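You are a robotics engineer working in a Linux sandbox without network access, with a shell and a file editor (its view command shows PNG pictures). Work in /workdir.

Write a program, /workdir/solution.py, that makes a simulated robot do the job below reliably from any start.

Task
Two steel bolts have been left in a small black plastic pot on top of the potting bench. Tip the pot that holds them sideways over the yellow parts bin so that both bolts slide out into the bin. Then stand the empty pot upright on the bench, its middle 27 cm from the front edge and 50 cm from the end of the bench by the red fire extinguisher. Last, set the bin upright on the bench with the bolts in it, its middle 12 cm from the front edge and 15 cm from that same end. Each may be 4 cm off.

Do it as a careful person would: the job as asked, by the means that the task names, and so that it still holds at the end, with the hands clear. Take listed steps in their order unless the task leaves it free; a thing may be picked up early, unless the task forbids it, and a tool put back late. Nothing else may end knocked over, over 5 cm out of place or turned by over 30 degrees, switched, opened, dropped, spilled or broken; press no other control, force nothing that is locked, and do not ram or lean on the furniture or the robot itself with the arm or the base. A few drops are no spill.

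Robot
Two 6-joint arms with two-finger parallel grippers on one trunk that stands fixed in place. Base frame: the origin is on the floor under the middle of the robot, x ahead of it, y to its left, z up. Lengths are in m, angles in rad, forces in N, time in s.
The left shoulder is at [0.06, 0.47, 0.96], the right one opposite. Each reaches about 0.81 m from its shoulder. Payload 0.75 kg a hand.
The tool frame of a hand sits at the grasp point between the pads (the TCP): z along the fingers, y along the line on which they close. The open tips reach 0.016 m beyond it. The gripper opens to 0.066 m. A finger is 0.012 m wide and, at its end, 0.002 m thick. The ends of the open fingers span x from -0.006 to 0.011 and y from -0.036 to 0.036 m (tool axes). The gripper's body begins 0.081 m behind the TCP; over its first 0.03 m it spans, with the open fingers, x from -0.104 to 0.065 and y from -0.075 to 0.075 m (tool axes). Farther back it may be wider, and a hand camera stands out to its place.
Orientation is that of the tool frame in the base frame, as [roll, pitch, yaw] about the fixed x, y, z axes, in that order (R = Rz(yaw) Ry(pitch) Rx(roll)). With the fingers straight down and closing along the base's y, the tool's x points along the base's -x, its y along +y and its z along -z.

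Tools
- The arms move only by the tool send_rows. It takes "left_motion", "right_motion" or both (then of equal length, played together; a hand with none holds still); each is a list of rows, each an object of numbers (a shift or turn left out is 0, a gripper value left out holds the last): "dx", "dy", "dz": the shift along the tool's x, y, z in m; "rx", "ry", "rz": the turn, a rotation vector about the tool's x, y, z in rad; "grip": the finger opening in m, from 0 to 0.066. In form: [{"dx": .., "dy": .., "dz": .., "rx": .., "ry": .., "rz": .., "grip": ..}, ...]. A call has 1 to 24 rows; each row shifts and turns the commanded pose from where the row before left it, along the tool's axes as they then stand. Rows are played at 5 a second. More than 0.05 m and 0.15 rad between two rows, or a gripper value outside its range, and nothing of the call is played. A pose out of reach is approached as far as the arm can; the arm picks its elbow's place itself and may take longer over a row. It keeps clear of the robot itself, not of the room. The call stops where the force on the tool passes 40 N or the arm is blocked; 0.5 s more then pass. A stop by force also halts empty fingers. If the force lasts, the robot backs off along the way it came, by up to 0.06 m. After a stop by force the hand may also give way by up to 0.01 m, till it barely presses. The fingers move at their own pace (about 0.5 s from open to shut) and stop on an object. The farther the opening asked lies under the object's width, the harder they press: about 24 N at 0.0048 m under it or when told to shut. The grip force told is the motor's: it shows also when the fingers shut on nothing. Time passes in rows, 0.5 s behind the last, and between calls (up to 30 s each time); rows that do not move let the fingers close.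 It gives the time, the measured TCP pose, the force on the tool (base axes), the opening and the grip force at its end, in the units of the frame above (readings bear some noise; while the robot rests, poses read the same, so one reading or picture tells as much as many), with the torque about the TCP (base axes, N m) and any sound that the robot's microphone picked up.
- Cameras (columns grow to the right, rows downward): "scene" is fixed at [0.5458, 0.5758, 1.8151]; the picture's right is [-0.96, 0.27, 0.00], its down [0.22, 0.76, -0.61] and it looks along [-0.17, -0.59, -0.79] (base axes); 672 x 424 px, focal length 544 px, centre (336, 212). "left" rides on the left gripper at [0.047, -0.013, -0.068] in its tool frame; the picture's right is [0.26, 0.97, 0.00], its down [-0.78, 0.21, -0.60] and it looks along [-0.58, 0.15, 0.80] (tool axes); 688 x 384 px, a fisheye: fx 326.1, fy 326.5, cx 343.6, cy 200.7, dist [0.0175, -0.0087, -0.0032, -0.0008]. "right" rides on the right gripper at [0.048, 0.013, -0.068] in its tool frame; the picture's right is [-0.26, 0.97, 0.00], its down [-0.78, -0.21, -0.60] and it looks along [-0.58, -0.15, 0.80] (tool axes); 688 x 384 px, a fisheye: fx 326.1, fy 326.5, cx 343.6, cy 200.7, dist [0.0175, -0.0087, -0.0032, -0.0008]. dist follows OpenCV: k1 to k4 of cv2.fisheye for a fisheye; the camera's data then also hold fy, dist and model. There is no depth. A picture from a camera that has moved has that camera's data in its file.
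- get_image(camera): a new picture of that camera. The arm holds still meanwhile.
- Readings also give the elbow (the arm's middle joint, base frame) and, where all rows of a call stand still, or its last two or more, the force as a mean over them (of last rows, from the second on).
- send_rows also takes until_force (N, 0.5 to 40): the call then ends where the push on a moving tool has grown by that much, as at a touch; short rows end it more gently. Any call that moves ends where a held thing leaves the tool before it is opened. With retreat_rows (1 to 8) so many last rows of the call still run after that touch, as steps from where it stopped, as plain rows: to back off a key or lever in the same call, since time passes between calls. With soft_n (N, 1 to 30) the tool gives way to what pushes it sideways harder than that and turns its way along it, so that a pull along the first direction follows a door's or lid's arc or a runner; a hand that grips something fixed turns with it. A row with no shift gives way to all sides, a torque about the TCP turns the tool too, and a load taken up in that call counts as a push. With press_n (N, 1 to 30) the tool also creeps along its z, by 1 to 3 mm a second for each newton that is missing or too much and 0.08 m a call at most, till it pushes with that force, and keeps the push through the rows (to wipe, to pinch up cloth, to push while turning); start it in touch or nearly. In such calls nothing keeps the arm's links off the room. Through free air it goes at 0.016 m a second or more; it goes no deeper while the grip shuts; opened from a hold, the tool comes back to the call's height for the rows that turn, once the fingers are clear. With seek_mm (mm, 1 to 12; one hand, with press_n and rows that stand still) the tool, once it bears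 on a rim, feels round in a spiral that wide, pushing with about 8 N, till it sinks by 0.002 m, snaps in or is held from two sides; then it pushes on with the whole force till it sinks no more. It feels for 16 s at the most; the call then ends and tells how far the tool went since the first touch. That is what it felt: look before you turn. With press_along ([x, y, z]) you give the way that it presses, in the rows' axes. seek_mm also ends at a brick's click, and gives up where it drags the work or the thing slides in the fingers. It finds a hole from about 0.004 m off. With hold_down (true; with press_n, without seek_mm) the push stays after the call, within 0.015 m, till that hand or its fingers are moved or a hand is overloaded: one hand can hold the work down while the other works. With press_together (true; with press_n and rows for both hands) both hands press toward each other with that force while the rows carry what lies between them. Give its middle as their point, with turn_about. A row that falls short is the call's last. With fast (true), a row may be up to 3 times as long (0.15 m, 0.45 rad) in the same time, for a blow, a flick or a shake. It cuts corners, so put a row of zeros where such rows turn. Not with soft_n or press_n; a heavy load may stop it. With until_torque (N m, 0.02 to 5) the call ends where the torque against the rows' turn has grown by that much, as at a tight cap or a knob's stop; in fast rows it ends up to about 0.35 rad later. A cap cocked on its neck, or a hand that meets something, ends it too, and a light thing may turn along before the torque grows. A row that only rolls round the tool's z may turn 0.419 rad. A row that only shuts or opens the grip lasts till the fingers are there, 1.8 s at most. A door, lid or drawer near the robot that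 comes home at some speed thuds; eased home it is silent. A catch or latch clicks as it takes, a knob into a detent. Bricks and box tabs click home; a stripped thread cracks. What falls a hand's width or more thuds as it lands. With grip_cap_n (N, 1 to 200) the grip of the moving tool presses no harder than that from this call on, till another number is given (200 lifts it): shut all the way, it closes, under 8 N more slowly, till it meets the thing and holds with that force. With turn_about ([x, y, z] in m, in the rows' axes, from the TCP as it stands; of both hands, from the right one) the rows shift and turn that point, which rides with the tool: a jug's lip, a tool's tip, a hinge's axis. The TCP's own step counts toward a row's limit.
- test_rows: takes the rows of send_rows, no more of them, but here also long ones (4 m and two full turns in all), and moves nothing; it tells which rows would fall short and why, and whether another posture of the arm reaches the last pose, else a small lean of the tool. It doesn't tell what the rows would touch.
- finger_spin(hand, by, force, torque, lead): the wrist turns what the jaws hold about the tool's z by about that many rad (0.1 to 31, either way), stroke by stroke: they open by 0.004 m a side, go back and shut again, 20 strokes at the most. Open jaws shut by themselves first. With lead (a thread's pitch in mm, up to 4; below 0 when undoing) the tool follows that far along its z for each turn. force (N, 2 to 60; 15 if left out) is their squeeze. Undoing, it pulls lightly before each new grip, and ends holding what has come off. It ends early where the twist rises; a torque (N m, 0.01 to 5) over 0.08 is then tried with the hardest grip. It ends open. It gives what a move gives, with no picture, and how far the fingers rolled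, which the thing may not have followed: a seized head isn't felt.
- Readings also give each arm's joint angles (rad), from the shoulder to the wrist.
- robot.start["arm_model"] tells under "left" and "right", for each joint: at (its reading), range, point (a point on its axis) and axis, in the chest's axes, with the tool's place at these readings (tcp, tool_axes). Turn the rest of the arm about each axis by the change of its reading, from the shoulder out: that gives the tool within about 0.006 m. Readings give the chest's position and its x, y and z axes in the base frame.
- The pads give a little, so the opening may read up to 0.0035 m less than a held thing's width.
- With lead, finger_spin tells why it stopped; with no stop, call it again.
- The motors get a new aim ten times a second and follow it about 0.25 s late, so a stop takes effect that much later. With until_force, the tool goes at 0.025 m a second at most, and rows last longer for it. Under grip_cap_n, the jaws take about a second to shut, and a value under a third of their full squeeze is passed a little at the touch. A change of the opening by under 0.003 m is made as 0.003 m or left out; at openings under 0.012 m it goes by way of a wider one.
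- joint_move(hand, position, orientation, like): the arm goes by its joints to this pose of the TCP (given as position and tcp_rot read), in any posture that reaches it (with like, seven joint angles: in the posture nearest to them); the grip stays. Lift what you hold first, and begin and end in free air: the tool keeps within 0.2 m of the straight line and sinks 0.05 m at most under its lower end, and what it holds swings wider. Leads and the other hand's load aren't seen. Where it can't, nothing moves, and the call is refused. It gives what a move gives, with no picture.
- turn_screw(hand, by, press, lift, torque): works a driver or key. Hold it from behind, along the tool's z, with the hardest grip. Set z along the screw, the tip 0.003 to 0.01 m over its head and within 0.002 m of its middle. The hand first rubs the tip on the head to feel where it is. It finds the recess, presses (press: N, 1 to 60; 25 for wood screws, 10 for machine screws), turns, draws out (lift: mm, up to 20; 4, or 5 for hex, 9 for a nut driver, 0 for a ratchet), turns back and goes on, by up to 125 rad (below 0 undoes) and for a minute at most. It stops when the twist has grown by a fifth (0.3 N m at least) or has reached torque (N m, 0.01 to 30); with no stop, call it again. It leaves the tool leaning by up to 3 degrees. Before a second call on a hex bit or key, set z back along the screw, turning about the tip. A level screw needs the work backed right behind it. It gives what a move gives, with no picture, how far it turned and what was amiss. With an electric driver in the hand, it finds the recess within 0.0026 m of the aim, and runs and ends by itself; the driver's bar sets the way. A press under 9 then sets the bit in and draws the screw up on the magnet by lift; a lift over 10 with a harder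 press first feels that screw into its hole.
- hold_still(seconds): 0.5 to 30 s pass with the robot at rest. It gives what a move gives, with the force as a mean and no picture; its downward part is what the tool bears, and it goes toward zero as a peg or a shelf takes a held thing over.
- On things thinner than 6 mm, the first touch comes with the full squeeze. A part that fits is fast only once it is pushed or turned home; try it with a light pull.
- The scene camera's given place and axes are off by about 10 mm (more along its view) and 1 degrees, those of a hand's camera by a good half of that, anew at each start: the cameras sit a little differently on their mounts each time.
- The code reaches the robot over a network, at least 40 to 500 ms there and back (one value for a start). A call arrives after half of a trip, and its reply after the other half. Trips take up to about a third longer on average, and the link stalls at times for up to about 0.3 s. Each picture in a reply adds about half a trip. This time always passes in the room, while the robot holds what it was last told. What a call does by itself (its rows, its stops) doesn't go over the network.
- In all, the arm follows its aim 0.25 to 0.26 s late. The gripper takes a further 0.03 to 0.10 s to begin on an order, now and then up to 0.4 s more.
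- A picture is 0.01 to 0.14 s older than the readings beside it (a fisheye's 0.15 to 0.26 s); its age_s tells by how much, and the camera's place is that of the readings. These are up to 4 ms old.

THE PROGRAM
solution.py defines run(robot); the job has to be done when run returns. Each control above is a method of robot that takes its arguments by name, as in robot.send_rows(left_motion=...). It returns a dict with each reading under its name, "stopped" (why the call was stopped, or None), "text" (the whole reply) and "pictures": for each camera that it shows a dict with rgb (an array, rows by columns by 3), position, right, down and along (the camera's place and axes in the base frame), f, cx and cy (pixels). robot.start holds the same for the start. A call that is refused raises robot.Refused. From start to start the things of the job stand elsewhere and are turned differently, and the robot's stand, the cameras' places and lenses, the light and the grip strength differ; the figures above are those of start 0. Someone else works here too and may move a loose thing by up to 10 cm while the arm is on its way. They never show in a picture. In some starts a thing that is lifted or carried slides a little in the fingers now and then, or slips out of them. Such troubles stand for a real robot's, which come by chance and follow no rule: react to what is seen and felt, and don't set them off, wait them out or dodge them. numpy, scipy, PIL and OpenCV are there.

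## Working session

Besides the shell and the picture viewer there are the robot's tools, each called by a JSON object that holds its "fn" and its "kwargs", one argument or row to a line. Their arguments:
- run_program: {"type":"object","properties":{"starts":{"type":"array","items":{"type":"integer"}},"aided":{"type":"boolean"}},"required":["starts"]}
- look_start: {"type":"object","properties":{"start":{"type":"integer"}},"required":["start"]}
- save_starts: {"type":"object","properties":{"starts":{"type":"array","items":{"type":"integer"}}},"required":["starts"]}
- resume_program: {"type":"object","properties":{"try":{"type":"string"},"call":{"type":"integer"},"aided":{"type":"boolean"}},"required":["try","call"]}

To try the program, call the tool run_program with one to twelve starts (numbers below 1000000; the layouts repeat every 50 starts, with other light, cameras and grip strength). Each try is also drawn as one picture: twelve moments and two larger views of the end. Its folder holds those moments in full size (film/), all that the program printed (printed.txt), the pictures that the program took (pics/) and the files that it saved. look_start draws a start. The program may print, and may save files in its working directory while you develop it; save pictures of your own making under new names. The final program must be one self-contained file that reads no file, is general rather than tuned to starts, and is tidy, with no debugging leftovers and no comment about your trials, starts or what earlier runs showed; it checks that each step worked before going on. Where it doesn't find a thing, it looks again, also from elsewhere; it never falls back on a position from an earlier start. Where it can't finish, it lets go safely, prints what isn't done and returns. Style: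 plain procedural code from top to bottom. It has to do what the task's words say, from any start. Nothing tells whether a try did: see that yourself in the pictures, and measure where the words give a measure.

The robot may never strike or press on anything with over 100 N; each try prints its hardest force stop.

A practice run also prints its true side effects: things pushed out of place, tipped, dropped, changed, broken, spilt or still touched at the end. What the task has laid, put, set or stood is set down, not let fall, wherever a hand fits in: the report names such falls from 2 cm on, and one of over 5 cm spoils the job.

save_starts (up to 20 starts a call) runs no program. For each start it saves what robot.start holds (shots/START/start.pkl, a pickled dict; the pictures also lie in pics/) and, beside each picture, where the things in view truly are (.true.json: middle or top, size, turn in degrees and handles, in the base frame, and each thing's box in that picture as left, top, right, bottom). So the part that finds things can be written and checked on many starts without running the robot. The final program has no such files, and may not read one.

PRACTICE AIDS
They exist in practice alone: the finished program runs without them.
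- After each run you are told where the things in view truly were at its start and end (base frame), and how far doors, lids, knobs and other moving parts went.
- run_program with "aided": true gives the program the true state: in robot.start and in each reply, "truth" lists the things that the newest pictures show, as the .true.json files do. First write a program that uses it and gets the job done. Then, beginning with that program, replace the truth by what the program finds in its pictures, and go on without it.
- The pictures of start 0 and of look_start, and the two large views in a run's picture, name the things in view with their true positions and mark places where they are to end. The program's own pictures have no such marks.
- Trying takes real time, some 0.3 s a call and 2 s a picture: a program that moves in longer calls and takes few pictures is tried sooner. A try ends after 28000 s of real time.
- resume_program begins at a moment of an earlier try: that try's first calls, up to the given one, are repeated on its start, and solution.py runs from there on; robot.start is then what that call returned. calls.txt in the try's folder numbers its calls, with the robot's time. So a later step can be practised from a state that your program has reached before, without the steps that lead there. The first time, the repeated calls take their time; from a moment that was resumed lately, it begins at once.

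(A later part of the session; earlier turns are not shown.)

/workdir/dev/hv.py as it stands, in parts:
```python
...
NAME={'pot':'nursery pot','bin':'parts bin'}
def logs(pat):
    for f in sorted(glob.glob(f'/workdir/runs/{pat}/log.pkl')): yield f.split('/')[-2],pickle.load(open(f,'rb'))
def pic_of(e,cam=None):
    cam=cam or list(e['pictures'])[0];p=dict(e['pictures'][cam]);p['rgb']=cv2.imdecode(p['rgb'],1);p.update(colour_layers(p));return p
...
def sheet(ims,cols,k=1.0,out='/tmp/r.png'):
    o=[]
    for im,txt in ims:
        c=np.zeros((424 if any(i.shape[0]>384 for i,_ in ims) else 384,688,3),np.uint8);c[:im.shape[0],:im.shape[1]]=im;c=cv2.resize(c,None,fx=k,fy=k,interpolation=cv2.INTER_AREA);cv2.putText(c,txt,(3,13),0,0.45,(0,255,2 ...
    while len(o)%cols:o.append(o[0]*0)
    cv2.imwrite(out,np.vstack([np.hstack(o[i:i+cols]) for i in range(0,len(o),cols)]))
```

```bash
cd /workdir; cat dev/lv.py; python - <<'E'
exec(open('/workdir/dev/hv.py').read())
for name,log in logs('013_start2[24]'):
    print(name)
    for e in log:
        r=e['reading']
        t=[ (x['name'][:7],np.round(x['centre'],3).tolist()) for x in (e['truth'] or []) if x['name'] in NAME.values()]
        print(e['n'],round(r['clock'],1),e['name'],'>'.join(e['stack'][-4:]),e['kw'],np.array(r['left_position']),np.array(r['left_contact_force']),r['left_gripper_width'],t)
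E
```

```text
import sys,pickle,numpy as np
exec(open('/workdir/dev/p0_head.py').read())
np.set_printoptions(precision=3,suppress=True,linewidth=200)
log=pickle.load(open(f'/workdir/runs/{sys.argv[1]}/log.pkl','rb'));a,b=int(sys.argv[2]),int(sys.argv[3]);h=sys.argv[4] if len(sys.argv)>4 else 'left';nm='nursery pot' if len(sys.argv)<6 else 'parts bin'
for e in log[a:b]:
    if e['name']=='get_image': print(e['n'],'img',list(e['pictures']));continue
    T=measured(e,h);t=[x for x in e['truth'] or [] if x['name']==nm];bl=[x['centre'] for x in e['truth'] or [] if 'bolt' in x['name']]
    s=''
    if t: x=t[0];s=f"c {np.array(x['centre'])} inhand {(np.linalg.inv(T)@np.r_[x['centre'],1])[:3]} tilt {x['tilt']} foot {x['foot_top_z'][0]}"
    print(e['n'],e['reading']['clock'],'>'.join(e['stack'][-3:-1])[:22],list(e['kw'].values())[:1],'z',T[2,3],'w',e['reading'][h+'_gripper_width'],s,'boltz',[b[2] for b in bl])
013_start22
0 0.0 start  {} [0.264 0.237 1.213] [-1.5 -0.6 -0.9] 0.066 [('nursery', [0.462, 0.31, 0.926]), ('parts b', [0.499, 0.124, 0.917])]
1 2.1 send_rows overview>park>travel>follow {'left_motion': 7} [0.304 0.469 1.159] [11.5 -0.6 11. ] 0.066 [('nursery', [0.462, 0.31, 0.926]), ('parts b', [0.499, 0.124, 0.917])]
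2 2.1 get_image overview>snap>snap {'camera': 'scene'} [0.304 0.469 1.159] [11.5 -0.6 11. ] 0.066 [('nursery', [0.462, 0.31, 0.926]), ('parts b', [0.499, 0.124, 0.917])]
3 7.3 send_rows look_down>call_up>travel>follow {'right_motion': 15} [0.303 0.47  1.158] [ 9.3 -1.3  7.2] 0.066 [('nursery', [0.462, 0.31, 0.926]), ('parts b', [0.499, 0.124, 0.917])]
4 7.3 get_image measure_corner>look_down>snap>snap {'camera': 'right'} [0.303 0.47  1.158] [ 9.3 -1.3  7.2] 0.066 [('nursery', [0.462, 0.31, 0.926]), ('parts b', [0.499, 0.124, 0.917])]
5 9.3 send_rows park>travel>rise>follow {'right_motion': 1} [0.303 0.47  1.158] [ 8.9 -1.4  5.9] 0.066 [('nursery', [0.462, 0.31, 0.926]), ('parts b', [0.499, 0.124, 0.917])]
6 13.0 send_rows overview>park>travel>follow {'right_motion': 15} [0.302 0.47  1.157] [ 8.5 -1.2  6. ] 0.066 [('nursery', [0.462, 0.31, 0.926]), ('parts b', [0.499, 0.124, 0.917])]
7 13.0 get_image take_stock>overview>snap>snap {'camera': 'scene'} [0.302 0.47  1.157] [ 8.5 -1.2  6. ] 0.066 [('nursery', [0.462, 0.31, 0.926]), ('parts b', [0.499, 0.124, 0.917])]
8 17.8 send_rows look_down>call_up>travel>follow {'left_motion': 13} [0.489 0.127 1.087] [-21.   13.   -9.8] 0.066 [('nursery', [0.462, 0.31, 0.926]), ('parts b', [0.499, 0.124, 0.917])]
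9 17.8 get_image measure_thing>look_down>snap>snap {'camera': 'left'} [0.489 0.127 1.087] [-21.   13.   -9.8] 0.066 [('nursery', [0.462, 0.31, 0.926]), ('parts b', [0.499, 0.124, 0.917])]
10 21.6 send_rows look_down>call_up>travel>follow {'left_motion': 6} [0.46  0.316 1.077] [17.6 -2.8  6.8] 0.066 [('nursery', [0.462, 0.31, 0.926]), ('parts b', [0.499, 0.124, 0.917])]
11 21.6 get_image measure_thing>look_down>snap>snap {'camera': 'left'} [0.46  0.316 1.077] [17.6 -2.8  6.8] 0.066 [('nursery', [0.462, 0.31, 0.926]), ('parts b', [0.499, 0.124, 0.917])]
12 25.2 send_rows overview>park>travel>follow {'left_motion': 13} [0.305 0.47  1.157] [12.1 -1.6  8.3] 0.066 [('nursery', [0.462, 0.31, 0.926]), ('parts b', [0.499, 0.124, 0.917])]
13 25.2 get_image take_stock>overview>snap>snap {'camera': 'scene'} [0.305 0.47  1.157] [12.1 -1.6  8.3] 0.066 [('nursery', [0.462, 0.31, 0.926]), ('parts b', [0.499, 0.124, 0.917])]
14 33.9 send_rows take>call_up>travel>follow {'left_motion': 12} [0.448 0.112 1.06 ] [-17.5  15.2  -8.5] 0.066 [('nursery', [0.462, 0.31, 0.926]), ('parts b', [0.499, 0.124, 0.917])]
15 33.9 get_image take>sight>snap>snap {'camera': 'left'} [0.448 0.112 1.06 ] [-17.5  15.2  -8.5] 0.066 [('nursery', [0.462, 0.31, 0.926]), ('parts b', [0.499, 0.124, 0.917])]
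16 36.1 send_rows make_room>move_bin>take>follow {'left_motion': 3} [0.446 0.111 0.997] [ 20.3 -16.9   5.7] 0.066 [('nursery', [0.462, 0.31, 0.926]), ('parts b', [0.499, 0.124, 0.917])]
17 37.1 send_rows move_bin>take>home_in>follow {'left_motion': 2} [0.444 0.113 1.007] [-0.2  0.1 -9.2] 0.066 [('nursery', [0.462, 0.31, 0.926]), ('parts b', [0.499, 0.124, 0.917])]
18 37.1 get_image take>sight>snap>snap {'camera': 'left'} [0.444 0.113 1.007] [-0.2  0.1 -9.2] 0.066 [('nursery', [0.462, 0.31, 0.926]), ('parts b', [0.499, 0.124, 0.917])]
19 39.2 send_rows make_room>move_bin>take>follow {'left_motion': 4} [0.444 0.112 0.953] [ 14.6 -11.    3.1] 0.066 [('nursery', [0.462, 0.31, 0.926]), ('parts b', [0.499, 0.124, 0.917])]
20 40.1 send_rows move_bin>take>home_in>follow {'left_motion': 1} [0.444 0.111 0.949] [11.9 -8.1  3.5] 0.066 [('nursery', [0.462, 0.31, 0.926]), ('parts b', [0.499, 0.124, 0.917])]
21 41.3 send_rows move_bin>take>set_grip>follow {'left_motion': 1} [0.444 0.111 0.948] [ 0.7 -0.6 -0.1] 0.0025 [('nursery', [0.462, 0.31, 0.926]), ('parts b', [0.498, 0.124, 0.918])]
22 42.5 send_rows make_room>move_bin>lift>follow {'left_motion': 3} [0.441 0.112 0.973] [-1.8  1.6 -8.8] 0.0023 [('nursery', [0.462, 0.31, 0.926]), ('parts b', [0.494, 0.125, 0.94])]
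23 44.5 send_rows move_pot>make_room>move_bin>follow {'left_motion': 6} [ 0.382 -0.005  0.992] [-16.8  22.9  -9.3] 0.0023 [('nursery', [0.462, 0.31, 0.926]), ('parts b', [0.437, 0.009, 0.96])]
24 45.7 send_rows make_room>move_bin>home_in>follow {'left_motion': 3} [ 0.383 -0.007  0.974] [ 5.5 -5.6  5.4] 0.0023 [('nursery', [0.462, 0.31, 0.926]), ('parts b', [0.438, 0.007, 0.941])]
25 47.0 send_rows make_room>move_bin>set_down>follow {'left_motion': 3} [ 0.383 -0.007  0.964] [ 4.5 -5.1  5.5] 0.0023 [('nursery', [0.462, 0.31, 0.926]), ('parts b', [0.438, 0.007, 0.931])]
26 48.3 send_rows make_room>move_bin>set_down>follow {'left_motion': 3} [ 0.384 -0.007  0.956] [ 3.9 -5.1  5.5] 0.0023 [('nursery', [0.462, 0.31, 0.926]), ('parts b', [0.439, 0.007, 0.924])]
27 49.5 send_rows make_room>move_bin>set_down>follow {'left_motion': 3} [ 0.383 -0.007  0.949] [ 7.3 -9.3  7.4] 0.0023 [('nursery', [0.462, 0.31, 0.926]), ('parts b', [0.439, 0.007, 0.918])]
28 50.8 send_rows make_room>move_bin>set_down>follow {'left_motion': 3} [ 0.384 -0.007  0.948] [  9.6 -13.9  17.4] 0.0023 [('nursery', [0.462, 0.31, 0.926]), ('parts b', [0.439, 0.007, 0.917])]
29 52.0 send_rows make_room>move_bin>set_down>follow {'left_motion': 3} [ 0.383 -0.006  0.949] [-14.6  19.9  -4. ] 0.0023 [('nursery', [0.462, 0.31, 0.926]), ('parts b', [0.439, 0.008, 0.918])]
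30 53.1 send_rows set_down>release>set_grip>follow {'left_motion': 1} [ 0.383 -0.006  0.947] [-13.9  17.1  -5.1] 0.0404 [('nursery', [0.462, 0.31, 0.926]), ('parts b', [0.439, 0.008, 0.917])]
31 54.8 send_rows move_bin>set_down>release>follow {'left_motion': 5} [ 0.382 -0.006  1.016] [-17.7  23.1  -8.7] 0.0404 [('nursery', [0.462, 0.31, 0.926]), ('parts b', [0.439, 0.008, 0.917])]
32 55.7 send_rows park>travel>rise>follow {'left_motion': 1} [ 0.383 -0.005  1.046] [-16.2  21.8 -10.3] 0.0404 [('nursery', [0.462, 0.31, 0.926]), ('parts b', [0.439, 0.008, 0.917])]
33 59.2 send_rows overview>park>travel>follow {'left_motion': 14} [0.305 0.468 1.158] [10.8 -0.5  7.3] 0.066 [('nursery', [0.462, 0.31, 0.926]), ('parts b', [0.439, 0.008, 0.917])]
34 59.2 get_image take_stock>overview>snap>snap {'camera': 'scene'} [0.305 0.468 1.158] [10.8 -0.5  7.3] 0.066 [('nursery', [0.462, 0.31, 0.926]), ('parts b', [0.439, 0.008, 0.917])]
35 64.4 send_rows look_down>call_up>travel>follow {'left_motion': 15} [ 0.429 -0.014  1.087] [-18.7  17.5  -9.2] 0.066 [('nursery', [0.462, 0.31, 0.926]), ('parts b', [0.439, 0.008, 0.917])]
36 64.4 get_image measure_thing>look_down>snap>snap {'camera': 'left'} [ 0.429 -0.014  1.087] [-18.7  17.5  -9.2] 0.066 [('nursery', [0.462, 0.31, 0.926]), ('parts b', [0.439, 0.008, 0.917])]
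37 69.3 send_rows overview>park>travel>follow {'left_motion': 15} [0.306 0.47  1.155] [11.2 -1.5  8.6] 0.066 [('nursery', [0.462, 0.31, 0.926]), ('parts b', [0.439, 0.008, 0.917])]
38 69.3 get_image take_stock>overview>snap>snap {'camera': 'scene'} [0.306 0.47  1.155] [11.2 -1.5  8.6] 0.066 [('nursery', [0.462, 0.31, 0.926]), ('parts b', [0.439, 0.008, 0.917])]
39 76.5 send_rows take>call_up>travel>follow {'left_motion': 24} [0.458 0.292 1.091] [-0.1  0.5  6. ] 0.066 [('nursery', [0.462, 0.31, 0.926]), ('parts b', [0.439, 0.008, 0.917])]
40 77.5 send_rows take>call_up>travel>follow {'left_motion': 2} [0.46  0.267 1.086] [1.2 0.1 6.1] 0.066 [('nursery', [0.462, 0.31, 0.926]), ('parts b', [0.439, 0.008, 0.917])]
41 77.5 get_image take>sight>snap>snap {'camera': 'left'} [0.46  0.267 1.086] [1.2 0.1 6.1] 0.066 [('nursery', [0.462, 0.31, 0.926]), ('parts b', [0.439, 0.008, 0.917])]
42 79.3 send_rows do_step>move_pot>take>follow {'left_motion': 4} [0.46  0.262 1.02 ] [ 0.8 -1.   7. ] 0.066 [('nursery', [0.462, 0.31, 0.926]), ('parts b', [0.439, 0.008, 0.917])]
43 79.3 get_image take>sight>snap>snap {'camera': 'left'} [0.46  0.262 1.02 ] [ 0.8 -1.   7. ] 0.066 [('nursery', [0.462, 0.31, 0.926]), ('parts b', [0.439, 0.008, 0.917])]
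44 80.8 send_rows do_step>move_pot>take>follow {'left_motion': 3} [0.458 0.261 0.964] [ 0.9 -1.5  6.4] 0.066 [('nursery', [0.462, 0.31, 0.926]), ('parts b', [0.439, 0.008, 0.917])]
45 81.7 send_rows move_pot>take>home_in>follow {'left_motion': 1} [0.455 0.26  0.958] [ 1.6 -0.8  5.9] 0.066 [('nursery', [0.462, 0.31, 0.926]), ('parts b', [0.439, 0.008, 0.917])]
46 81.7 get_image take>sight>snap>snap {'camera': 'left'} [0.455 0.26  0.958] [ 1.6 -0.8  5.9] 0.066 [('nursery', [0.462, 0.31, 0.926]), ('parts b', [0.439, 0.008, 0.917])]
47 82.9 send_rows do_step>move_pot>take>follow {'left_motion': 1} [0.453 0.257 0.957] [ 6.7 -1.9  3.3] 0.066 [('nursery', [0.461, 0.309, 0.927]), ('parts b', [0.439, 0.008, 0.917])]
48 84.1 send_rows move_pot>take>set_grip>follow {'left_motion': 1} [0.452 0.257 0.957] [2.3 0.9 5.4] 0.0127 [('nursery', [0.454, 0.302, 0.93]), ('parts b', [0.439, 0.008, 0.917])]
49 86.1 send_rows do_step>move_pot>lift>follow {'left_motion': 7} [0.45  0.257 1.057] [  2.6   0.5 -10.5] 0.0062 [('nursery', [0.467, 0.301, 1.022]), ('parts b', [0.439, 0.008, 0.917])]
50 86.1 get_image tip_pot>check_hold>snap>snap {'camera': 'left'} [0.45  0.257 1.057] [  2.6   0.5 -10.5] 0.0062 [('nursery', [0.467, 0.301, 1.022]), ('parts b', [0.439, 0.008, 0.917])]
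51 86.1 get_image tip_pot>check_bin_stays>snap>snap {'camera': 'scene'} [0.45  0.257 1.057] [  2.6   0.5 -10.5] 0.0062 [('nursery', [0.467, 0.301, 1.023]), ('parts b', [0.439, 0.008, 0.917])]
52 90.7 send_rows do_step>move_pot>tip_pot>follow {'left_motion': 11} [ 0.434 -0.081  1.096] [-8.4 24.7 -5.6] 0.0061 [('nursery', [0.464, -0.071, 1.047]), ('parts b', [0.439, 0.008, 0.917])]
53 90.7 get_image tip_pot>check_bin_stays>snap>snap {'camera': 'scene'} [ 0.434 -0.081  1.096] [-8.4 24.7 -5.6] 0.0061 [('nursery', [0.464, -0.071, 1.047]), ('parts b', [0.439, 0.008, 0.917])]
54 93.3 send_rows do_step>move_pot>tip_pot>follow {'left_motion': 5} [ 0.436 -0.067  1.062] [  9.4 -26.   -0.7] 0.0061 [('nursery', [0.468, -0.066, 1.014]), ('parts b', [0.439, 0.008, 0.917])]
55 94.3 send_rows move_pot>tip_pot>home_in>follow {'left_motion': 2} [ 0.435 -0.06   1.081] [  8.8 -24.5  -2.2] 0.0061 [('nursery', [0.467, -0.06, 1.033]), ('parts b', [0.439, 0.008, 0.917])]
56 94.3 get_image tip_pot>check_bin_stays>snap>snap {'camera': 'scene'} [ 0.435 -0.06   1.081] [  8.8 -24.5  -2.2] 0.0061 [('nursery', [0.467, -0.06, 1.033]), ('parts b', [0.439, 0.008, 0.917])]
57 100.5 send_rows do_step>move_pot>tip_pot>follow {'left_motion': 23} [0.427 0.014 1.085] [  7.5 -18.3  -3.3] 0.0061 [('nursery', [0.462, -0.019, 1.059]), ('parts b', [0.437, 0.01, 0.917])]
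58 102.1 hold_still do_step>move_pot>tip_pot {'seconds': 1.0} [0.427 0.015 1.085] [  7.3 -16.5  -3.8] 0.0061 [('nursery', [0.462, -0.018, 1.059]), ('parts b', [0.437, 0.01, 0.917])]
59 104.5 send_rows do_step>move_pot>tip_pot>follow {'left_motion': 9} [ 0.432 -0.075  1.116] [-7.5 24.9 -6. ] 0.0053 [('nursery', [0.464, -0.064, 1.067]), ('parts b', [0.437, 0.01, 0.917])]
60 107.2 send_rows do_step>move_pot>stand_pot>follow {'left_motion': 10} [0.568 0.147 1.052] [ 13.5 -14.5  -2.2] 0.0053 [('nursery', [0.608, 0.189, 1.034]), ('parts b', [0.437, 0.01, 0.917])]
61 107.2 get_image stand_pot>check_hold>snap>snap {'camera': 'left'} [0.568 0.147 1.052] [ 13.5 -14.5  -2.2] 0.0053 [('nursery', [0.608, 0.189, 1.034]), ('parts b', [0.437, 0.01, 0.917])]
62 109.5 send_rows do_step>move_pot>stand_pot>follow {'left_motion': 2} [0.57  0.148 1.07 ] [-14.2  12.2  -4.4] 0.0052 [('nursery', [0.609, 0.189, 1.048]), ('parts b', [0.437, 0.01, 0.917])]
63 111.0 send_rows do_step>move_pot>stand_pot>follow {'left_motion': 4} [0.573 0.148 0.991] [ 1.5 -1.7  5.7] 0.0052 [('nursery', [0.612, 0.19, 0.971]), ('parts b', [0.437, 0.01, 0.917])]
64 112.3 send_rows move_pot>stand_pot>set_down>follow {'left_motion': 3} [0.573 0.148 0.983] [ 1.8 -3.1  4.2] 0.0052 [('nursery', [0.612, 0.19, 0.963]), ('parts b', [0.437, 0.01, 0.917])]
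65 113.6 send_rows move_pot>stand_pot>set_down>follow {'left_motion': 3} [0.572 0.148 0.975] [-0.2 -1.3  5. ] 0.0052 [('nursery', [0.612, 0.19, 0.956]), ('parts b', [0.437, 0.01, 0.917])]
66 114.9 send_rows move_pot>stand_pot>set_down>follow {'left_motion': 3} [0.573 0.148 0.967] [ 1.4 -1.9  5.9] 0.0052 [('nursery', [0.613, 0.19, 0.948]), ('parts b', [0.437, 0.01, 0.917])]
67 116.1 send_rows move_pot>stand_pot>set_down>follow {'left_motion': 3} [0.573 0.148 0.96 ] [ 1.5 -2.1  6.4] 0.0052 [('nursery', [0.613, 0.19, 0.941]), ('parts b', [0.437, 0.01, 0.917])]
68 117.3 send_rows move_pot>stand_pot>set_down>follow {'left_motion': 3} [0.573 0.147 0.955] [ 1.8 -2.1  7.5] 0.0052 [('nursery', [0.614, 0.189, 0.937]), ('parts b', [0.437, 0.01, 0.917])]
69 118.6 send_rows move_pot>stand_pot>set_down>follow {'left_motion': 3} [0.574 0.146 0.953] [ 1.  -2.3  9.8] 0.0053 [('nursery', [0.616, 0.188, 0.937]), ('parts b', [0.437, 0.01, 0.917])]
70 119.8 send_rows move_pot>stand_pot>set_down>follow {'left_motion': 3} [0.572 0.145 0.951] [-1.   0.5  3.8] 0.0055 [('nursery', [0.614, 0.188, 0.937]), ('parts b', [0.437, 0.01, 0.917])]
71 121.7 send_rows set_down>release>set_grip>follow {'left_motion': 1} [0.573 0.145 0.952] [-0.2  2.4  1.1] 0.0404 [('nursery', [0.621, 0.191, 0.937]), ('parts b', [0.437, 0.01, 0.917])]
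72 123.4 send_rows stand_pot>set_down>release>follow {'left_motion': 5} [0.571 0.147 0.991] [ 0.4  0.5 -9. ] 0.0403 [('nursery', [0.638, 0.187, 0.927]), ('parts b', [0.436, 0.01, 0.917])]
73 124.3 send_rows park>travel>rise>follow {'left_motion': 1} [0.572 0.147 1.025] [ 0.9  0.2 -7.9] 0.0403 [('nursery', [0.638, 0.187, 0.927]), ('parts b', [0.436, 0.01, 0.917])]
74 129.7 send_rows overview>park>travel>follow {'left_motion': 24} [0.389 0.46  1.131] [13.5 -3.2  7.7] 0.066 [('nursery', [0.638, 0.187, 0.927]), ('parts b', [0.436, 0.01, 0.917])]
75 131.4 send_rows overview>park>travel>follow {'left_motion': 5} [0.308 0.47  1.157] [12.8 -1.2  9. ] 0.066 [('nursery', [0.638, 0.187, 0.927]), ('parts b', [0.436, 0.01, 0.917])]
76 131.4 get_image take_stock>overview>snap>snap {'camera': 'scene'} [0.308 0.47  1.157] [12.8 -1.2  9. ] 0.066 [('nursery', [0.638, 0.187, 0.927]), ('parts b', [0.436, 0.01, 0.917])]
< truncated lines 89-117 >
...]), ('parts b', [0.532, 0.061, 0.917])]
15 36.2 get_image take>sight>snap>snap {'camera': 'left'} [0.507 0.103 1.053] [-13.2  15.4  -4.6] 0.0659 [('nursery', [0.512, 0.239, 0.926]), ('parts b', [0.532, 0.061, 0.917])]
16 38.4 send_rows make_room>move_bin>take>follow {'left_motion': 3} [0.51  0.102 1.008] [ 2.6 -5.1  5.7] 0.0659 [('nursery', [0.512, 0.239, 0.926]), ('parts b', [0.532, 0.061, 0.917])]
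17 38.4 get_image take>sight>snap>snap {'camera': 'left'} [0.51  0.102 1.008] [ 2.6 -5.1  5.7] 0.0659 [('nursery', [0.512, 0.239, 0.926]), ('parts b', [0.532, 0.061, 0.917])]
18 40.8 send_rows make_room>move_bin>take>follow {'left_motion': 4} [0.509 0.112 0.944] [-0.6  0.   4.5] 0.0659 [('nursery', [0.512, 0.239, 0.926]), ('parts b', [0.532, 0.061, 0.917])]
19 42.1 send_rows move_bin>take>set_grip>follow {'left_motion': 1} [0.509 0.114 0.942] [-7.1  8.7  2.6] 0.0026 [('nursery', [0.512, 0.239, 0.926]), ('parts b', [0.532, 0.064, 0.918])]
20 43.4 send_rows make_room>move_bin>lift>follow {'left_motion': 3} [0.508 0.113 0.957] [-0.8  1.7 -8.8] 0.0022 [('nursery', [0.512, 0.239, 0.926]), ('parts b', [0.531, 0.065, 0.927])]
21 44.2 send_rows move_bin>lift>home_in>follow {'left_motion': 1} [0.509 0.113 0.963] [-0.1 -0.3 -9.8] 0.0022 [('nursery', [0.512, 0.239, 0.926]), ('parts b', [0.531, 0.065, 0.932])]
22 45.8 send_rows move_pot>make_room>move_bin>follow {'left_motion': 5} [0.46  0.026 0.987] [-11.1  20.   -5.2] 0.0022 [('nursery', [0.512, 0.239, 0.926]), ('parts b', [0.484, -0.022, 0.959])]
23 47.1 send_rows make_room>move_bin>home_in>follow {'left_motion': 3} [0.458 0.022 0.972] [ 2.2 -2.1  4.7] 0.0022 [('nursery', [0.512, 0.239, 0.926]), ('parts b', [0.483, -0.026, 0.945])]
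24 48.3 send_rows make_room>move_bin>set_down>follow {'left_motion': 3} [0.458 0.021 0.964] [ 1.5 -3.1  4.8] 0.0022 [('nursery', [0.512, 0.239, 0.926]), ('parts b', [0.483, -0.027, 0.936])]
25 49.6 send_rows make_room>move_bin>set_down>follow {'left_motion': 3} [0.457 0.022 0.955] [ 2.5 -2.4  4.7] 0.0022 [('nursery', [0.512, 0.239, 0.926]), ('parts b', [0.482, -0.026, 0.927])]
26 50.8 send_rows make_room>move_bin>set_down>follow {'left_motion': 3} [0.456 0.022 0.947] [ 1.2 -3.3  5.6] 0.0022 [('nursery', [0.512, 0.239, 0.926]), ('parts b', [0.481, -0.026, 0.92])]
27 52.2 send_rows make_room>move_bin>set_down>follow {'left_motion': 3} [0.457 0.021 0.943] [ 0.9 -2.   7.1] 0.0026 [('nursery', [0.512, 0.239, 0.926]), ('parts b', [0.482, -0.028, 0.918])]
28 53.4 send_rows make_room>move_bin>set_down>follow {'left_motion': 3} [0.458 0.02  0.942] [ 0.7 -3.9 11.6] 0.0026 [('nursery', [0.512, 0.239, 0.926]), ('parts b', [0.483, -0.029, 0.917])]
29 54.6 send_rows make_room>move_bin>set_down>follow {'left_motion': 3} [0.458 0.02  0.942] [-7.4 15.1  1.4] 0.0026 [('nursery', [0.512, 0.239, 0.926]), ('parts b', [0.483, -0.029, 0.917])]
30 56.5 send_rows set_down>release>set_grip>follow {'left_motion': 1} [0.458 0.02  0.942] [-1.5  3.9 -0.6] 0.0396 [('nursery', [0.512, 0.239, 0.926]), ('parts b', [0.483, -0.029, 0.917])]
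31 58.2 send_rows move_bin>set_down>release>follow {'left_motion': 5} [0.456 0.021 0.98 ] [ 1.3  0.5 -8.8] 0.0396 [('nursery', [0.512, 0.239, 0.926]), ('parts b', [0.483, -0.029, 0.917])]
32 59.0 send_rows park>travel>rise>follow {'left_motion': 1} [0.458 0.018 1.021] [-0.3  0.7 -7. ] 0.0396 [('nursery', [0.512, 0.239, 0.926]), ('parts b', [0.483, -0.029, 0.917])]
33 64.5 send_rows overview>park>travel>follow {'left_motion': 24} [0.322 0.463 1.154] [13.1 -1.3  8.4] 0.0655 [('nursery', [0.512, 0.239, 0.926]), ('parts b', [0.483, -0.029, 0.917])]
34 65.3 send_rows overview>park>travel>follow {'left_motion': 1} [0.306 0.471 1.157] [12.2 -0.8  8.5] 0.0655 [('nursery', [0.512, 0.239, 0.926]), ('parts b', [0.483, -0.029, 0.917])]
35 65.3 get_image take_stock>overview>snap>snap {'camera': 'scene'} [0.306 0.471 1.157] [12.2 -0.8  8.5] 0.0655 [('nursery', [0.512, 0.239, 0.926]), ('parts b', [0.483, -0.029, 0.917])]
36 71.1 send_rows look_down>call_up>travel>follow {'right_motion': 17} [0.305 0.471 1.157] [ 8.4 -0.2  3.6] 0.0655 [('nursery', [0.512, 0.239, 0.926]), ('parts b', [0.483, -0.029, 0.917])]
37 71.1 get_image measure_thing>look_down>snap>snap {'camera': 'right'} [0.305 0.471 1.157] [ 8.4 -0.2  3.6] 0.0655 [('nursery', [0.512, 0.239, 0.926]), ('parts b', [0.483, -0.029, 0.917])]
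38 77.0 send_rows overview>park>travel>follow {'right_motion': 17} [0.304 0.471 1.157] [ 6.3 -0.5  2.6] 0.0655 [('nursery', [0.512, 0.239, 0.926]), ('parts b', [0.483, -0.029, 0.917])]
39 77.0 get_image take_stock>overview>snap>snap {'camera': 'scene'} [0.304 0.471 1.157] [ 6.3 -0.5  2.6] 0.0655 [('nursery', [0.512, 0.239, 0.926]), ('parts b', [0.483, -0.029, 0.917])]
40 84.5 send_rows take>call_up>travel>follow {'left_motion': 23} [0.522 0.196 1.078] [-8.8  7.9 -1.9] 0.0655 [('nursery', [0.512, 0.239, 0.926]), ('parts b', [0.483, -0.029, 0.917])]
41 84.5 get_image take>sight>snap>snap {'camera': 'left'} [0.522 0.196 1.078] [-8.8  7.9 -1.9] 0.0655 [('nursery', [0.512, 0.239, 0.926]), ('parts b', [0.483, -0.029, 0.917])]
42 86.3 send_rows do_step>move_pot>take>follow {'left_motion': 4} [0.529 0.185 1.01 ] [ 1.2 -1.7  5. ] 0.0655 [('nursery', [0.512, 0.239, 0.926]), ('parts b', [0.483, -0.029, 0.917])]
43 86.3 get_image take>sight>snap>snap {'camera': 'left'} [0.529 0.185 1.01 ] [ 1.2 -1.7  5. ] 0.0655 [('nursery', [0.512, 0.239, 0.926]), ('parts b', [0.483, -0.029, 0.917])]
44 87.9 send_rows do_step>move_pot>take>follow {'left_motion': 3} [0.526 0.187 0.954] [ 2.3 -3.6  6.3] 0.0655 [('nursery', [0.512, 0.239, 0.926]), ('parts b', [0.483, -0.029, 0.917])]
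45 87.9 get_image take>sight>snap>snap {'camera': 'left'} [0.526 0.187 0.954] [ 2.3 -3.6  6.3] 0.0655 [('nursery', [0.512, 0.239, 0.926]), ('parts b', [0.483, -0.029, 0.917])]
46 89.1 send_rows do_step>move_pot>take>follow {'left_motion': 1} [0.526 0.189 0.95 ] [ 6.6 -9.5  6.3] 0.0655 [('nursery', [0.51, 0.238, 0.928]), ('parts b', [0.483, -0.029, 0.917])]
47 89.9 send_rows move_pot>take>home_in>follow {'left_motion': 1} [0.524 0.192 0.946] [ 9.1 -9.   1.3] 0.0655 [('nursery', [0.506, 0.238, 0.93]), ('parts b', [0.483, -0.029, 0.917])]
48 90.8 send_rows move_pot>take>home_in>follow {'left_motion': 1} [0.522 0.193 0.945] [ 1.2  1.  -4.6] 0.0655 [('nursery', [0.506, 0.236, 0.93]), ('parts b', [0.483, -0.029, 0.917])]
49 92.0 send_rows move_pot>take>set_grip>follow {'left_motion': 1} [0.522 0.193 0.945] [ 6.5 -7.4  0.3] 0.0166 [('nursery', [0.502, 0.226, 0.93]), ('parts b', [0.483, -0.029, 0.917])]
50 94.1 send_rows do_step>move_pot>lift>follow {'left_motion': 7} [0.525 0.191 1.057] [ 0.6 -1.1 -8.7] 0.0166 [('nursery', [0.504, 0.223, 1.042]), ('parts b', [0.483, -0.029, 0.917])]
51 95.0 send_rows move_pot>lift>home_in>follow {'left_motion': 1} [0.522 0.192 1.055] [ 18.2 -17.7   2.5] 0.0166 [('nursery', [0.501, 0.224, 1.04]), ('parts b', [0.483, -0.029, 0.917])]
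52 95.0 get_image tip_pot>check_hold>snap>snap {'camera': 'left'} [0.522 0.192 1.055] [ 18.2 -17.7   2.5] 0.0166 [('nursery', [0.501, 0.224, 1.04]), ('parts b', [0.483, -0.029, 0.917])]
53 95.0 get_image tip_pot>check_bin_stays>snap>snap {'camera': 'scene'} [0.522 0.192 1.055] [ 18.2 -17.7   2.5] 0.0166 [('nursery', [0.501, 0.225, 1.04]), ('parts b', [0.483, -0.029, 0.917])]
54 102.7 send_rows do_step>move_pot>tip_pot>follow {'left_motion': 24} [0.441 0.02  1.046] [ 1.1 -0.7  5.6] 0.0144 [('nursery', [0.447, -0.014, 1.056]), ('parts b', [0.483, -0.029, 0.917])]
55 108.2 send_rows do_step>move_pot>tip_pot>follow {'left_motion': 24} [ 0.43  -0.094  1.1  ] [-4.1  4.9  1.3] 0.0141 [('nursery', [0.444, -0.088, 1.063]), ('parts b', [0.483, -0.029, 0.917])]
56 109.6 send_rows do_step>move_pot>tip_pot>follow {'left_motion': 4} [ 0.44  -0.102  1.097] [ 2.9 -1.6  4.7] 0.0141 [('nursery', [0.437, -0.101, 1.057]), ('parts b', [0.483, -0.029, 0.917])]
57 109.6 get_image tip_pot>check_bin_stays>snap>snap {'camera': 'scene'} [ 0.44  -0.102  1.097] [ 2.9 -1.6  4.7] 0.0141 [('nursery', [0.437, -0.101, 1.057]), ('parts b', [0.483, -0.029, 0.917])]
58 112.2 send_rows do_step>move_pot>tip_pot>follow {'left_motion': 5} [ 0.452 -0.089  1.087] [ 0.2 -2.3  3.8] 0.0141 [('nursery', [0.442, -0.097, 1.051]), ('parts b', [0.483, -0.029, 0.917])]
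59 113.5 send_rows move_pot>tip_pot>home_in>follow {'left_motion': 3} [ 0.451 -0.088  1.065] [ 2.8 -2.3  5. ] 0.0141 [('nursery', [0.442, -0.096, 1.029]), ('parts b', [0.483, -0.029, 0.917])]
60 113.5 get_image tip_pot>check_bin_stays>snap>snap {'camera': 'scene'} [ 0.451 -0.088  1.065] [ 2.8 -2.3  5. ] 0.0141 [('nursery', [0.442, -0.096, 1.029]), ('parts b', [0.483, -0.029, 0.917])]
61 119.8 send_rows do_step>move_pot>tip_pot>follow {'left_motion': 24} [ 0.491 -0.039  1.102] [-17.8  13.2   3.1] 0.0141 [('nursery', [0.464, -0.059, 1.086]), ('parts b', [0.483, -0.028, 0.917])]
62 121.5 hold_still do_step>move_pot>tip_pot {'seconds': 1.0} [ 0.491 -0.039  1.102] [-15.6  11.9   3.9] 0.0141 [('nursery', [0.464, -0.059, 1.086]), ('parts b', [0.483, -0.028, 0.917])]
63 123.9 send_rows do_step>move_pot>tip_pot>follow {'left_motion': 9} [ 0.44  -0.103  1.036] [ 1.4  0.1 -7. ] 0.0141 [('nursery', [0.434, -0.101, 0.998]), ('parts b', [0.483, -0.028, 0.917])]
64 126.6 send_rows do_step>move_pot>stand_pot>follow {'left_motion': 10} [0.614 0.118 1.058] [-21.2  11.5  -8. ] 0.0141 [('nursery', [0.635, 0.147, 1.036]), ('parts b', [0.483, -0.028, 0.917])]
65 126.6 get_image stand_pot>check_hold>snap>snap {'camera': 'left'} [0.614 0.118 1.058] [-21.2  11.5  -8. ] 0.0141 [('nursery', [0.636, 0.148, 1.036]), ('parts b', [0.483, -0.028, 0.917])]
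66 128.3 send_rows do_step>move_pot>stand_pot>follow {'left_motion': 1} [0.618 0.12  1.056] [-23.9  11.7  -8.1] 0.0141 [('nursery', [0.637, 0.151, 1.036]), ('parts b', [0.483, -0.028, 0.917])]
67 129.8 send_rows do_step>move_pot>stand_pot>follow {'left_motion': 4} [0.621 0.118 0.949] [ 29.9 -15.3   1.6] 0.0141 [('nursery', [0.639, 0.148, 0.929]), ('parts b', [0.483, -0.028, 0.917])]
68 131.0 send_rows move_pot>stand_pot>home_in>follow {'left_motion': 3} [0.618 0.117 0.972] [ 2.1 -0.6 -9.1] 0.0141 [('nursery', [0.636, 0.148, 0.951]), ('parts b', [0.483, -0.028, 0.917])]
69 131.9 send_rows move_pot>stand_pot>home_in>follow {'left_motion': 1} [0.619 0.116 0.988] [-7.6  4.1 -8.3] 0.0141 [('nursery', [0.638, 0.146, 0.968]), ('parts b', [0.483, -0.028, 0.917])]
70 133.1 send_rows move_pot>stand_pot>set_down>follow {'left_motion': 3} [0.62  0.115 0.987] [ 21.8 -11.4   4.4] 0.0141 [('nursery', [0.639, 0.146, 0.967]), ('parts b', [0.483, -0.028, 0.917])]
71 134.3 send_rows move_pot>stand_pot>set_down>follow {'left_motion': 3} [0.62  0.115 0.979] [14.6 -7.7  2.1] 0.0141 [('nursery', [0.639, 0.145, 0.959]), ('parts b', [0.483, -0.028, 0.917])]
72 135.6 send_rows move_pot>stand_pot>set_down>follow {'left_motion': 3} [0.621 0.115 0.97 ] [ 21.1 -12.9   4.1] 0.0141 [('nursery', [0.64, 0.145, 0.95]), ('parts b', [0.483, -0.028, 0.917])]
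73 137.0 send_rows move_pot>stand_pot>set_down>follow {'left_motion': 3} [0.62  0.115 0.962] [15.9 -8.4  1.8] 0.0141 [('nursery', [0.64, 0.145, 0.941]), ('parts b', [0.483, -0.028, 0.917])]
74 138.3 send_rows move_pot>stand_pot>set_down>follow {'left_motion': 3} [0.62  0.115 0.954] [ 20.1 -12.1   2.1] 0.0141 [('nursery', [0.639, 0.145, 0.933]), ('parts b', [0.483, -0.028, 0.917])]
75 139.5 send_rows move_pot>stand_pot>set_down>follow {'left_motion': 3} [0.62  0.114 0.948] [ 21.8 -11.7   4. ] 0.0141 [('nursery', [0.639, 0.145, 0.928]), ('parts b', [0.483, -0.028, 0.917])]
76 140.8 send_rows move_pot>stand_pot>set_down>follow {'left_motion': 3} [0.62  0.114 0.947] [ 22.1 -12.4   6.7] 0.0141 [('nursery', [0.64, 0.144, 0.927]), ('parts b', [0.483, -0.028, 0.917])]
77 142.0 send_rows move_pot>stand_pot>set_down>follow {'left_motion': 3} [0.621 0.114 0.947] [ 21.  -10.9   9.2] 0.0141 [('nursery', [0.641, 0.144, 0.927]), ('parts b', [0.483, -0.028, 0.917])]
78 143.2 send_rows move_pot>stand_pot>set_down>follow {'left_motion': 3} [0.619 0.115 0.946] [-4.9  3.  -1.8] 0.0133 [('nursery', [0.64, 0.144, 0.927]), ('parts b', [0.483, -0.028, 0.917])]
79 144.3 send_rows set_down>release>set_grip>follow {'left_motion': 1} [0.619 0.114 0.95 ] [10.8 -6.   5.2] 0.0403 [('nursery', [0.64, 0.144, 0.927]), ('parts b', [0.483, -0.028, 0.917])]
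80 146.2 send_rows stand_pot>set_down>release>follow {'left_motion': 5} [0.619 0.114 1.024] [-26.9  15.5  -8.9] 0.0403 [('nursery', [0.64, 0.144, 0.927]), ('parts b', [0.483, -0.028, 0.917])]
81 147.1 send_rows park>travel>rise>follow {'left_motion': 1} [0.621 0.113 1.047] [-22.2  12.6  -7.3] 0.0403 [('nursery', [0.64, 0.144, 0.927]), ('parts b', [0.483, -0.028, 0.917])]
82 151.6 send_rows overview>park>travel>follow {'left_motion': 19} [0.305 0.465 1.16 ] [11.7 -0.3  7.8] 0.0659 [('nursery', [0.64, 0.144, 0.927]), ('parts b', [0.483, -0.028, 0.917])]
83 151.6 get_image take_stock>overview>snap>snap {'camera': 'scene'} [0.305 0.465 1.16 ] [11.7 -0.3  7.8] 0.0659 [('nursery', [0.64, 0.144, 0.927]), ('parts b', [0.483, -0.028, 0.917])]
84 156.5 send_rows look_down>call_up>travel>follow {'left_motion': 13} [0.496 0.25  1.084] [-18.1   6.1  -8.9] 0.0659 [('nursery', [0.64, 0.144, 0.927]), ('parts b', [0.483, -0.028, 0.917])]
85 156.5 get_image measure_thing>look_down>snap>snap {'camera': 'left'} [0.496 0.25  1.084] [-18.1   6.1  -8.9] 0.0659 [('nursery', [0.64, 0.144, 0.927]), ('parts b', [0.483, -0.028, 0.917])]
86 157.8 send_rows look_down>call_up>travel>follow {'left_motion': 1} [0.491 0.211 1.085] [-19.    8.   -8.3] 0.0659 [('nursery', [0.64, 0.144, 0.927]), ('parts b', [0.483, -0.028, 0.917])]
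87 157.8 get_image measure_thing>look_down>snap>snap {'camera': 'left'} [0.491 0.211 1.085] [-19.    8.   -8.3] 0.0659 [('nursery', [0.64, 0.144, 0.927]), ('parts b', [0.483, -0.028, 0.917])]
88 159.9 send_rows look_down>call_up>travel>follow {'left_motion': 6} [ 0.5   -0.014  1.085] [-14.3  14.9  -5.1] 0.0659 [('nursery', [0.64, 0.144, 0.927]), ('parts b', [0.483, -0.028, 0.917])]
89 159.9 get_image measure_thing>look_down>snap>snap {'camera': 'left'} [ 0.5   -0.014  1.085] [-14.3  14.9  -5.1] 0.0659 [('nursery', [0.64, 0.144, 0.927]), ('parts b', [0.483, -0.028, 0.917])]
90 164.6 send_rows call_up>park>travel>follow {'left_motion': 18} [0.306 0.467 1.16 ] [11.8 -0.9  9. ] 0.0659 [('nursery', [0.64, 0.144, 0.927]), ('parts b', [0.483, -0.028, 0.917])]
91 169.4 send_rows look_down>call_up>travel>follow {'right_motion': 21} [0.305 0.468 1.159] [10.5 -1.4  6.6] 0.0659 [('nursery', [0.64, 0.144, 0.927]), ('parts b', [0.483, -0.028, 0.917])]
92 169.4 get_image measure_thing>look_down>snap>snap {'camera': 'right'} [0.305 0.468 1.159] [10.5 -1.4  6.6] 0.0659 [('nursery', [0.64, 0.144, 0.927]), ('parts b', [0.483, -0.028, 0.917])]
93 175.4 send_rows let_go>park>travel>follow {'right_motion': 21} [0.304 0.468 1.159] [ 7.  -0.4  4.6] 0.0659 [('nursery', [0.64, 0.144, 0.927]), ('parts b', [0.483, -0.028, 0.917])]
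```

```bash
cd /workdir; python - <<'E'
exec(open('/workdir/dev/hv.py').read())
ims=[]
for name,log in logs('013_start2[24]'):
    for e in log:
        if e['name']=='get_image' and 'left' in e['pictures'] and e['n']>40 and ('sight' in e['stack'] or 'check_hold' in e['stack']):
            p=pic_of(e); print(name,e['n'],e['job']['mount'])
            ims.append((p['rgb'][...,::-1].copy(),f"{name} {e['n']} {e['stack'][-3]}"))
sheet(ims,3,0.85)
E
python dev/lv.py 013_start22 40 75; python dev/lv.py 013_start24 40 55
```

```text
013_start22 41 {'left': (np.float32(0.5677685), array([-0.003,  0.007,  0.003])), 'right': (0.42, array([0., 0., 0.]))}
013_start22 43 {'left': (np.float32(0.5677685), array([-0.003,  0.007,  0.003])), 'right': (0.42, array([0., 0., 0.]))}
013_start22 46 {'left': (np.float32(0.5677685), array([-0.003,  0.007,  0.003])), 'right': (0.42, array([0., 0., 0.]))}
013_start22 50 {'left': (np.float32(0.5677685), array([-0.003,  0.007,  0.003])), 'right': (0.42, array([0., 0., 0.]))}
013_start22 61 {'left': (np.float32(0.5677685), array([-0.003,  0.007,  0.003])), 'right': (0.42, array([0., 0., 0.]))}
013_start24 41 {'left': (np.float32(0.57393765), array([ 0.   , -0.002,  0.005])), 'right': (np.float32(0.5479777), array([ 0.003, -0.002, -0.003]))}
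013_start24 43 {'left': (np.float32(0.57393765), array([ 0.   , -0.002,  0.005])), 'right': (np.float32(0.5479777), array([ 0.003, -0.002, -0.003]))}
013_start24 45 {'left': (np.float32(0.57393765), array([ 0.   , -0.002,  0.005])), 'right': (np.float32(0.5479777), array([ 0.003, -0.002, -0.003]))}
013_start24 52 {'left': (np.float32(0.57393765), array([ 0.   , -0.002,  0.005])), 'right': (np.float32(0.5479777), array([ 0.003, -0.002, -0.003]))}
013_start24 65 {'left': (np.float32(0.57393765), array([ 0.   , -0.002,  0.005])), 'right': (np.float32(0.5479777), array([ 0.003, -0.002, -0.003]))}
40 77.5 call_up>travel [2] z 1.0857 w 0.066 c [0.462 0.31  0.926] inhand [-0.117 -0.03   0.113] tilt 0 foot 0.88 boltz [0.893, 0.902]
41 img ['left']
42 79.3 move_pot>take [4] z 1.0198 w 0.066 c [0.462 0.31  0.926] inhand [-0.072 -0.04   0.066] tilt 0 foot 0.88 boltz [0.893, 0.902]
43 img ['left']
44 80.8 move_pot>take [3] z 0.9644 w 0.066 c [0.462 0.31  0.926] inhand [-0.032 -0.046  0.029] tilt 0 foot 0.88 boltz [0.893, 0.902]
45 81.7 take>home_in [1] z 0.9578 w 0.066 c [0.462 0.31  0.926] inhand [-0.025 -0.047  0.026] tilt 0 foot 0.88 boltz [0.893, 0.902]
46 img ['left']
47 82.9 move_pot>take [1] z 0.9567 w 0.066 c [0.461 0.309 0.927] inhand [-0.023 -0.049  0.026] tilt 1 foot 0.879 boltz [0.893, 0.903]
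48 84.1 take>set_grip [1] z 0.9568 w 0.0127 c [0.454 0.302 0.93 ] inhand [-0.025 -0.041  0.019] tilt 7 foot 0.876 boltz [0.897, 0.903]
49 86.1 move_pot>lift [7] z 1.0574 w 0.0062 c [0.467 0.301 1.022] inhand [-0.019 -0.041  0.037] tilt 13 foot 0.961 boltz [0.989, 0.994]
50 img ['left']
51 img ['scene']
52 90.7 move_pot>tip_pot [11] z 1.0964 w 0.0061 c [ 0.464 -0.071  1.047] inhand [-0.015 -0.04   0.04 ] tilt 63 foot 0.97 boltz [1.029, 1.025]
53 img ['scene']
54 93.3 move_pot>tip_pot [5] z 1.0618 w 0.0061 c [ 0.468 -0.066  1.014] inhand [-0.013 -0.039  0.04 ] tilt 74 foot 0.946 boltz [1.001, 0.995]
55 94.3 tip_pot>home_in [2] z 1.0808 w 0.0061 c [ 0.467 -0.06   1.033] inhand [-0.013 -0.039  0.041] tilt 74 foot 0.965 boltz [1.021, 1.015]
56 img ['scene']
57 100.5 move_pot>tip_pot [23] z 1.0848 w 0.0061 c [ 0.462 -0.019  1.059] inhand [-0.016 -0.033  0.04 ] tilt 111 foot 0.984 boltz [0.888, 0.89]
58 102.1 do_step>move_pot [1.0] z 1.085 w 0.0061 c [ 0.462 -0.018  1.059] inhand [-0.016 -0.034  0.04 ] tilt 111 foot 0.984 boltz [0.888, 0.89]
59 104.5 move_pot>tip_pot [9] z 1.1157 w 0.0053 c [ 0.464 -0.064  1.067] inhand [-0.013 -0.041  0.04 ] tilt 64 foot 0.99 boltz [0.888, 0.89]
60 107.2 move_pot>stand_pot [10] z 1.0518 w 0.0053 c [0.608 0.189 1.034] inhand [-0.02  -0.043  0.039] tilt 36 foot 0.963 boltz [0.888, 0.89]
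61 img ['left']
62 109.5 move_pot>stand_pot [2] z 1.0697 w 0.0052 c [0.609 0.189 1.048] inhand [-0.02  -0.042  0.039] tilt 29 foot 0.979 boltz []
63 111.0 move_pot>stand_pot [4] z 0.9914 w 0.0052 c [0.612 0.19  0.971] inhand [-0.019 -0.043  0.039] tilt 30 foot 0.902 boltz []
64 112.3 stand_pot>set_down [3] z 0.983 w 0.0052 c [0.612 0.19  0.963] inhand [-0.019 -0.043  0.039] tilt 30 foot 0.894 boltz []
65 113.6 stand_pot>set_down [3] z 0.9753 w 0.0052 c [0.612 0.19  0.956] inhand [-0.018 -0.043  0.039] tilt 30 foot 0.886 boltz []
66 114.9 stand_pot>set_down [3] z 0.9672 w 0.0052 c [0.613 0.19  0.948] inhand [-0.018 -0.044  0.039] tilt 30 foot 0.879 boltz []
67 116.1 stand_pot>set_down [3] z 0.9596 w 0.0052 c [0.613 0.19  0.941] inhand [-0.017 -0.044  0.039] tilt 30 foot 0.871 boltz []
68 117.3 stand_pot>set_down [3] z 0.9553 w 0.0052 c [0.614 0.189 0.937] inhand [-0.017 -0.044  0.039] tilt 31 foot 0.867 boltz []
69 118.6 stand_pot>set_down [3] z 0.9532 w 0.0053 c [0.616 0.188 0.937] inhand [-0.016 -0.045  0.039] tilt 32 foot 0.866 boltz []
70 119.8 stand_pot>set_down [3] z 0.951 w 0.0055 c [0.614 0.188 0.937] inhand [-0.014 -0.046  0.037] tilt 34 foot 0.864 boltz []
71 121.7 release>set_grip [1] z 0.9517 w 0.0404 c [0.621 0.191 0.937] inhand [-0.014 -0.051  0.043] tilt 28 foot 0.868 boltz []
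72 123.4 set_down>release [5] z 0.991 w 0.0403 c [0.638 0.187 0.927] inhand [-0.039 -0.035  0.086] tilt 0 foot 0.88 boltz []
73 124.3 travel>rise [1] z 1.0247 w 0.0403 c [0.638 0.187 0.927] inhand [-0.065 -0.022  0.104] tilt 0 foot 0.88 boltz []
74 129.7 park>travel [24] z 1.1311 w 0.066 c [0.638 0.187 0.927] inhand [-0.353 -0.129  0.193] tilt 0 foot 0.88 boltz []
40 84.5 call_up>travel [23] z 1.078 w 0.0655 c [0.512 0.239 0.926] inhand [-0.107 -0.028  0.113] tilt 0 foot 0.88 boltz [0.893, 0.902]
41 img ['left']
42 86.3 move_pot>take [4] z 1.0102 w 0.0655 c [0.512 0.239 0.926] inhand [-0.063 -0.048  0.063] tilt 0 foot 0.88 boltz [0.893, 0.902]
43 img ['left']
44 87.9 move_pot>take [3] z 0.9542 w 0.0655 c [0.512 0.239 0.926] inhand [-0.023 -0.051  0.025] tilt 0 foot 0.88 boltz [0.893, 0.902]
45 img ['left']
46 89.1 move_pot>take [1] z 0.95 w 0.0655 c [0.51  0.238 0.928] inhand [-0.02  -0.048  0.019] tilt 3 foot 0.878 boltz [0.894, 0.904]
47 89.9 take>home_in [1] z 0.9459 w 0.0655 c [0.506 0.238 0.93 ] inhand [-0.018 -0.047  0.013] tilt 7 foot 0.877 boltz [0.897, 0.906]
48 90.8 take>home_in [1] z 0.9447 w 0.0655 c [0.506 0.236 0.93 ] inhand [-0.016 -0.043  0.013] tilt 7 foot 0.877 boltz [0.897, 0.906]
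49 92.0 take>set_grip [1] z 0.9449 w 0.0166 c [0.502 0.226 0.93 ] inhand [-0.02  -0.035  0.008] tilt 6 foot 0.878 boltz [0.896, 0.903]
50 94.1 move_pot>lift [7] z 1.0571 w 0.0166 c [0.504 0.223 1.042] inhand [-0.021 -0.035  0.008] tilt 7 foot 0.989 boltz [1.008, 1.015]
51 95.0 lift>home_in [1] z 1.055 w 0.0166 c [0.501 0.224 1.04 ] inhand [-0.021 -0.034  0.007] tilt 6 foot 0.987 boltz [1.006, 1.013]
52 img ['left']
53 img ['scene']
54 102.7 move_pot>tip_pot [24] z 1.0464 w 0.0144 c [ 0.447 -0.014  1.056] inhand [-0.019 -0.029  0.009] tilt 60 foot 0.989 boltz [1.034, 1.037]
```

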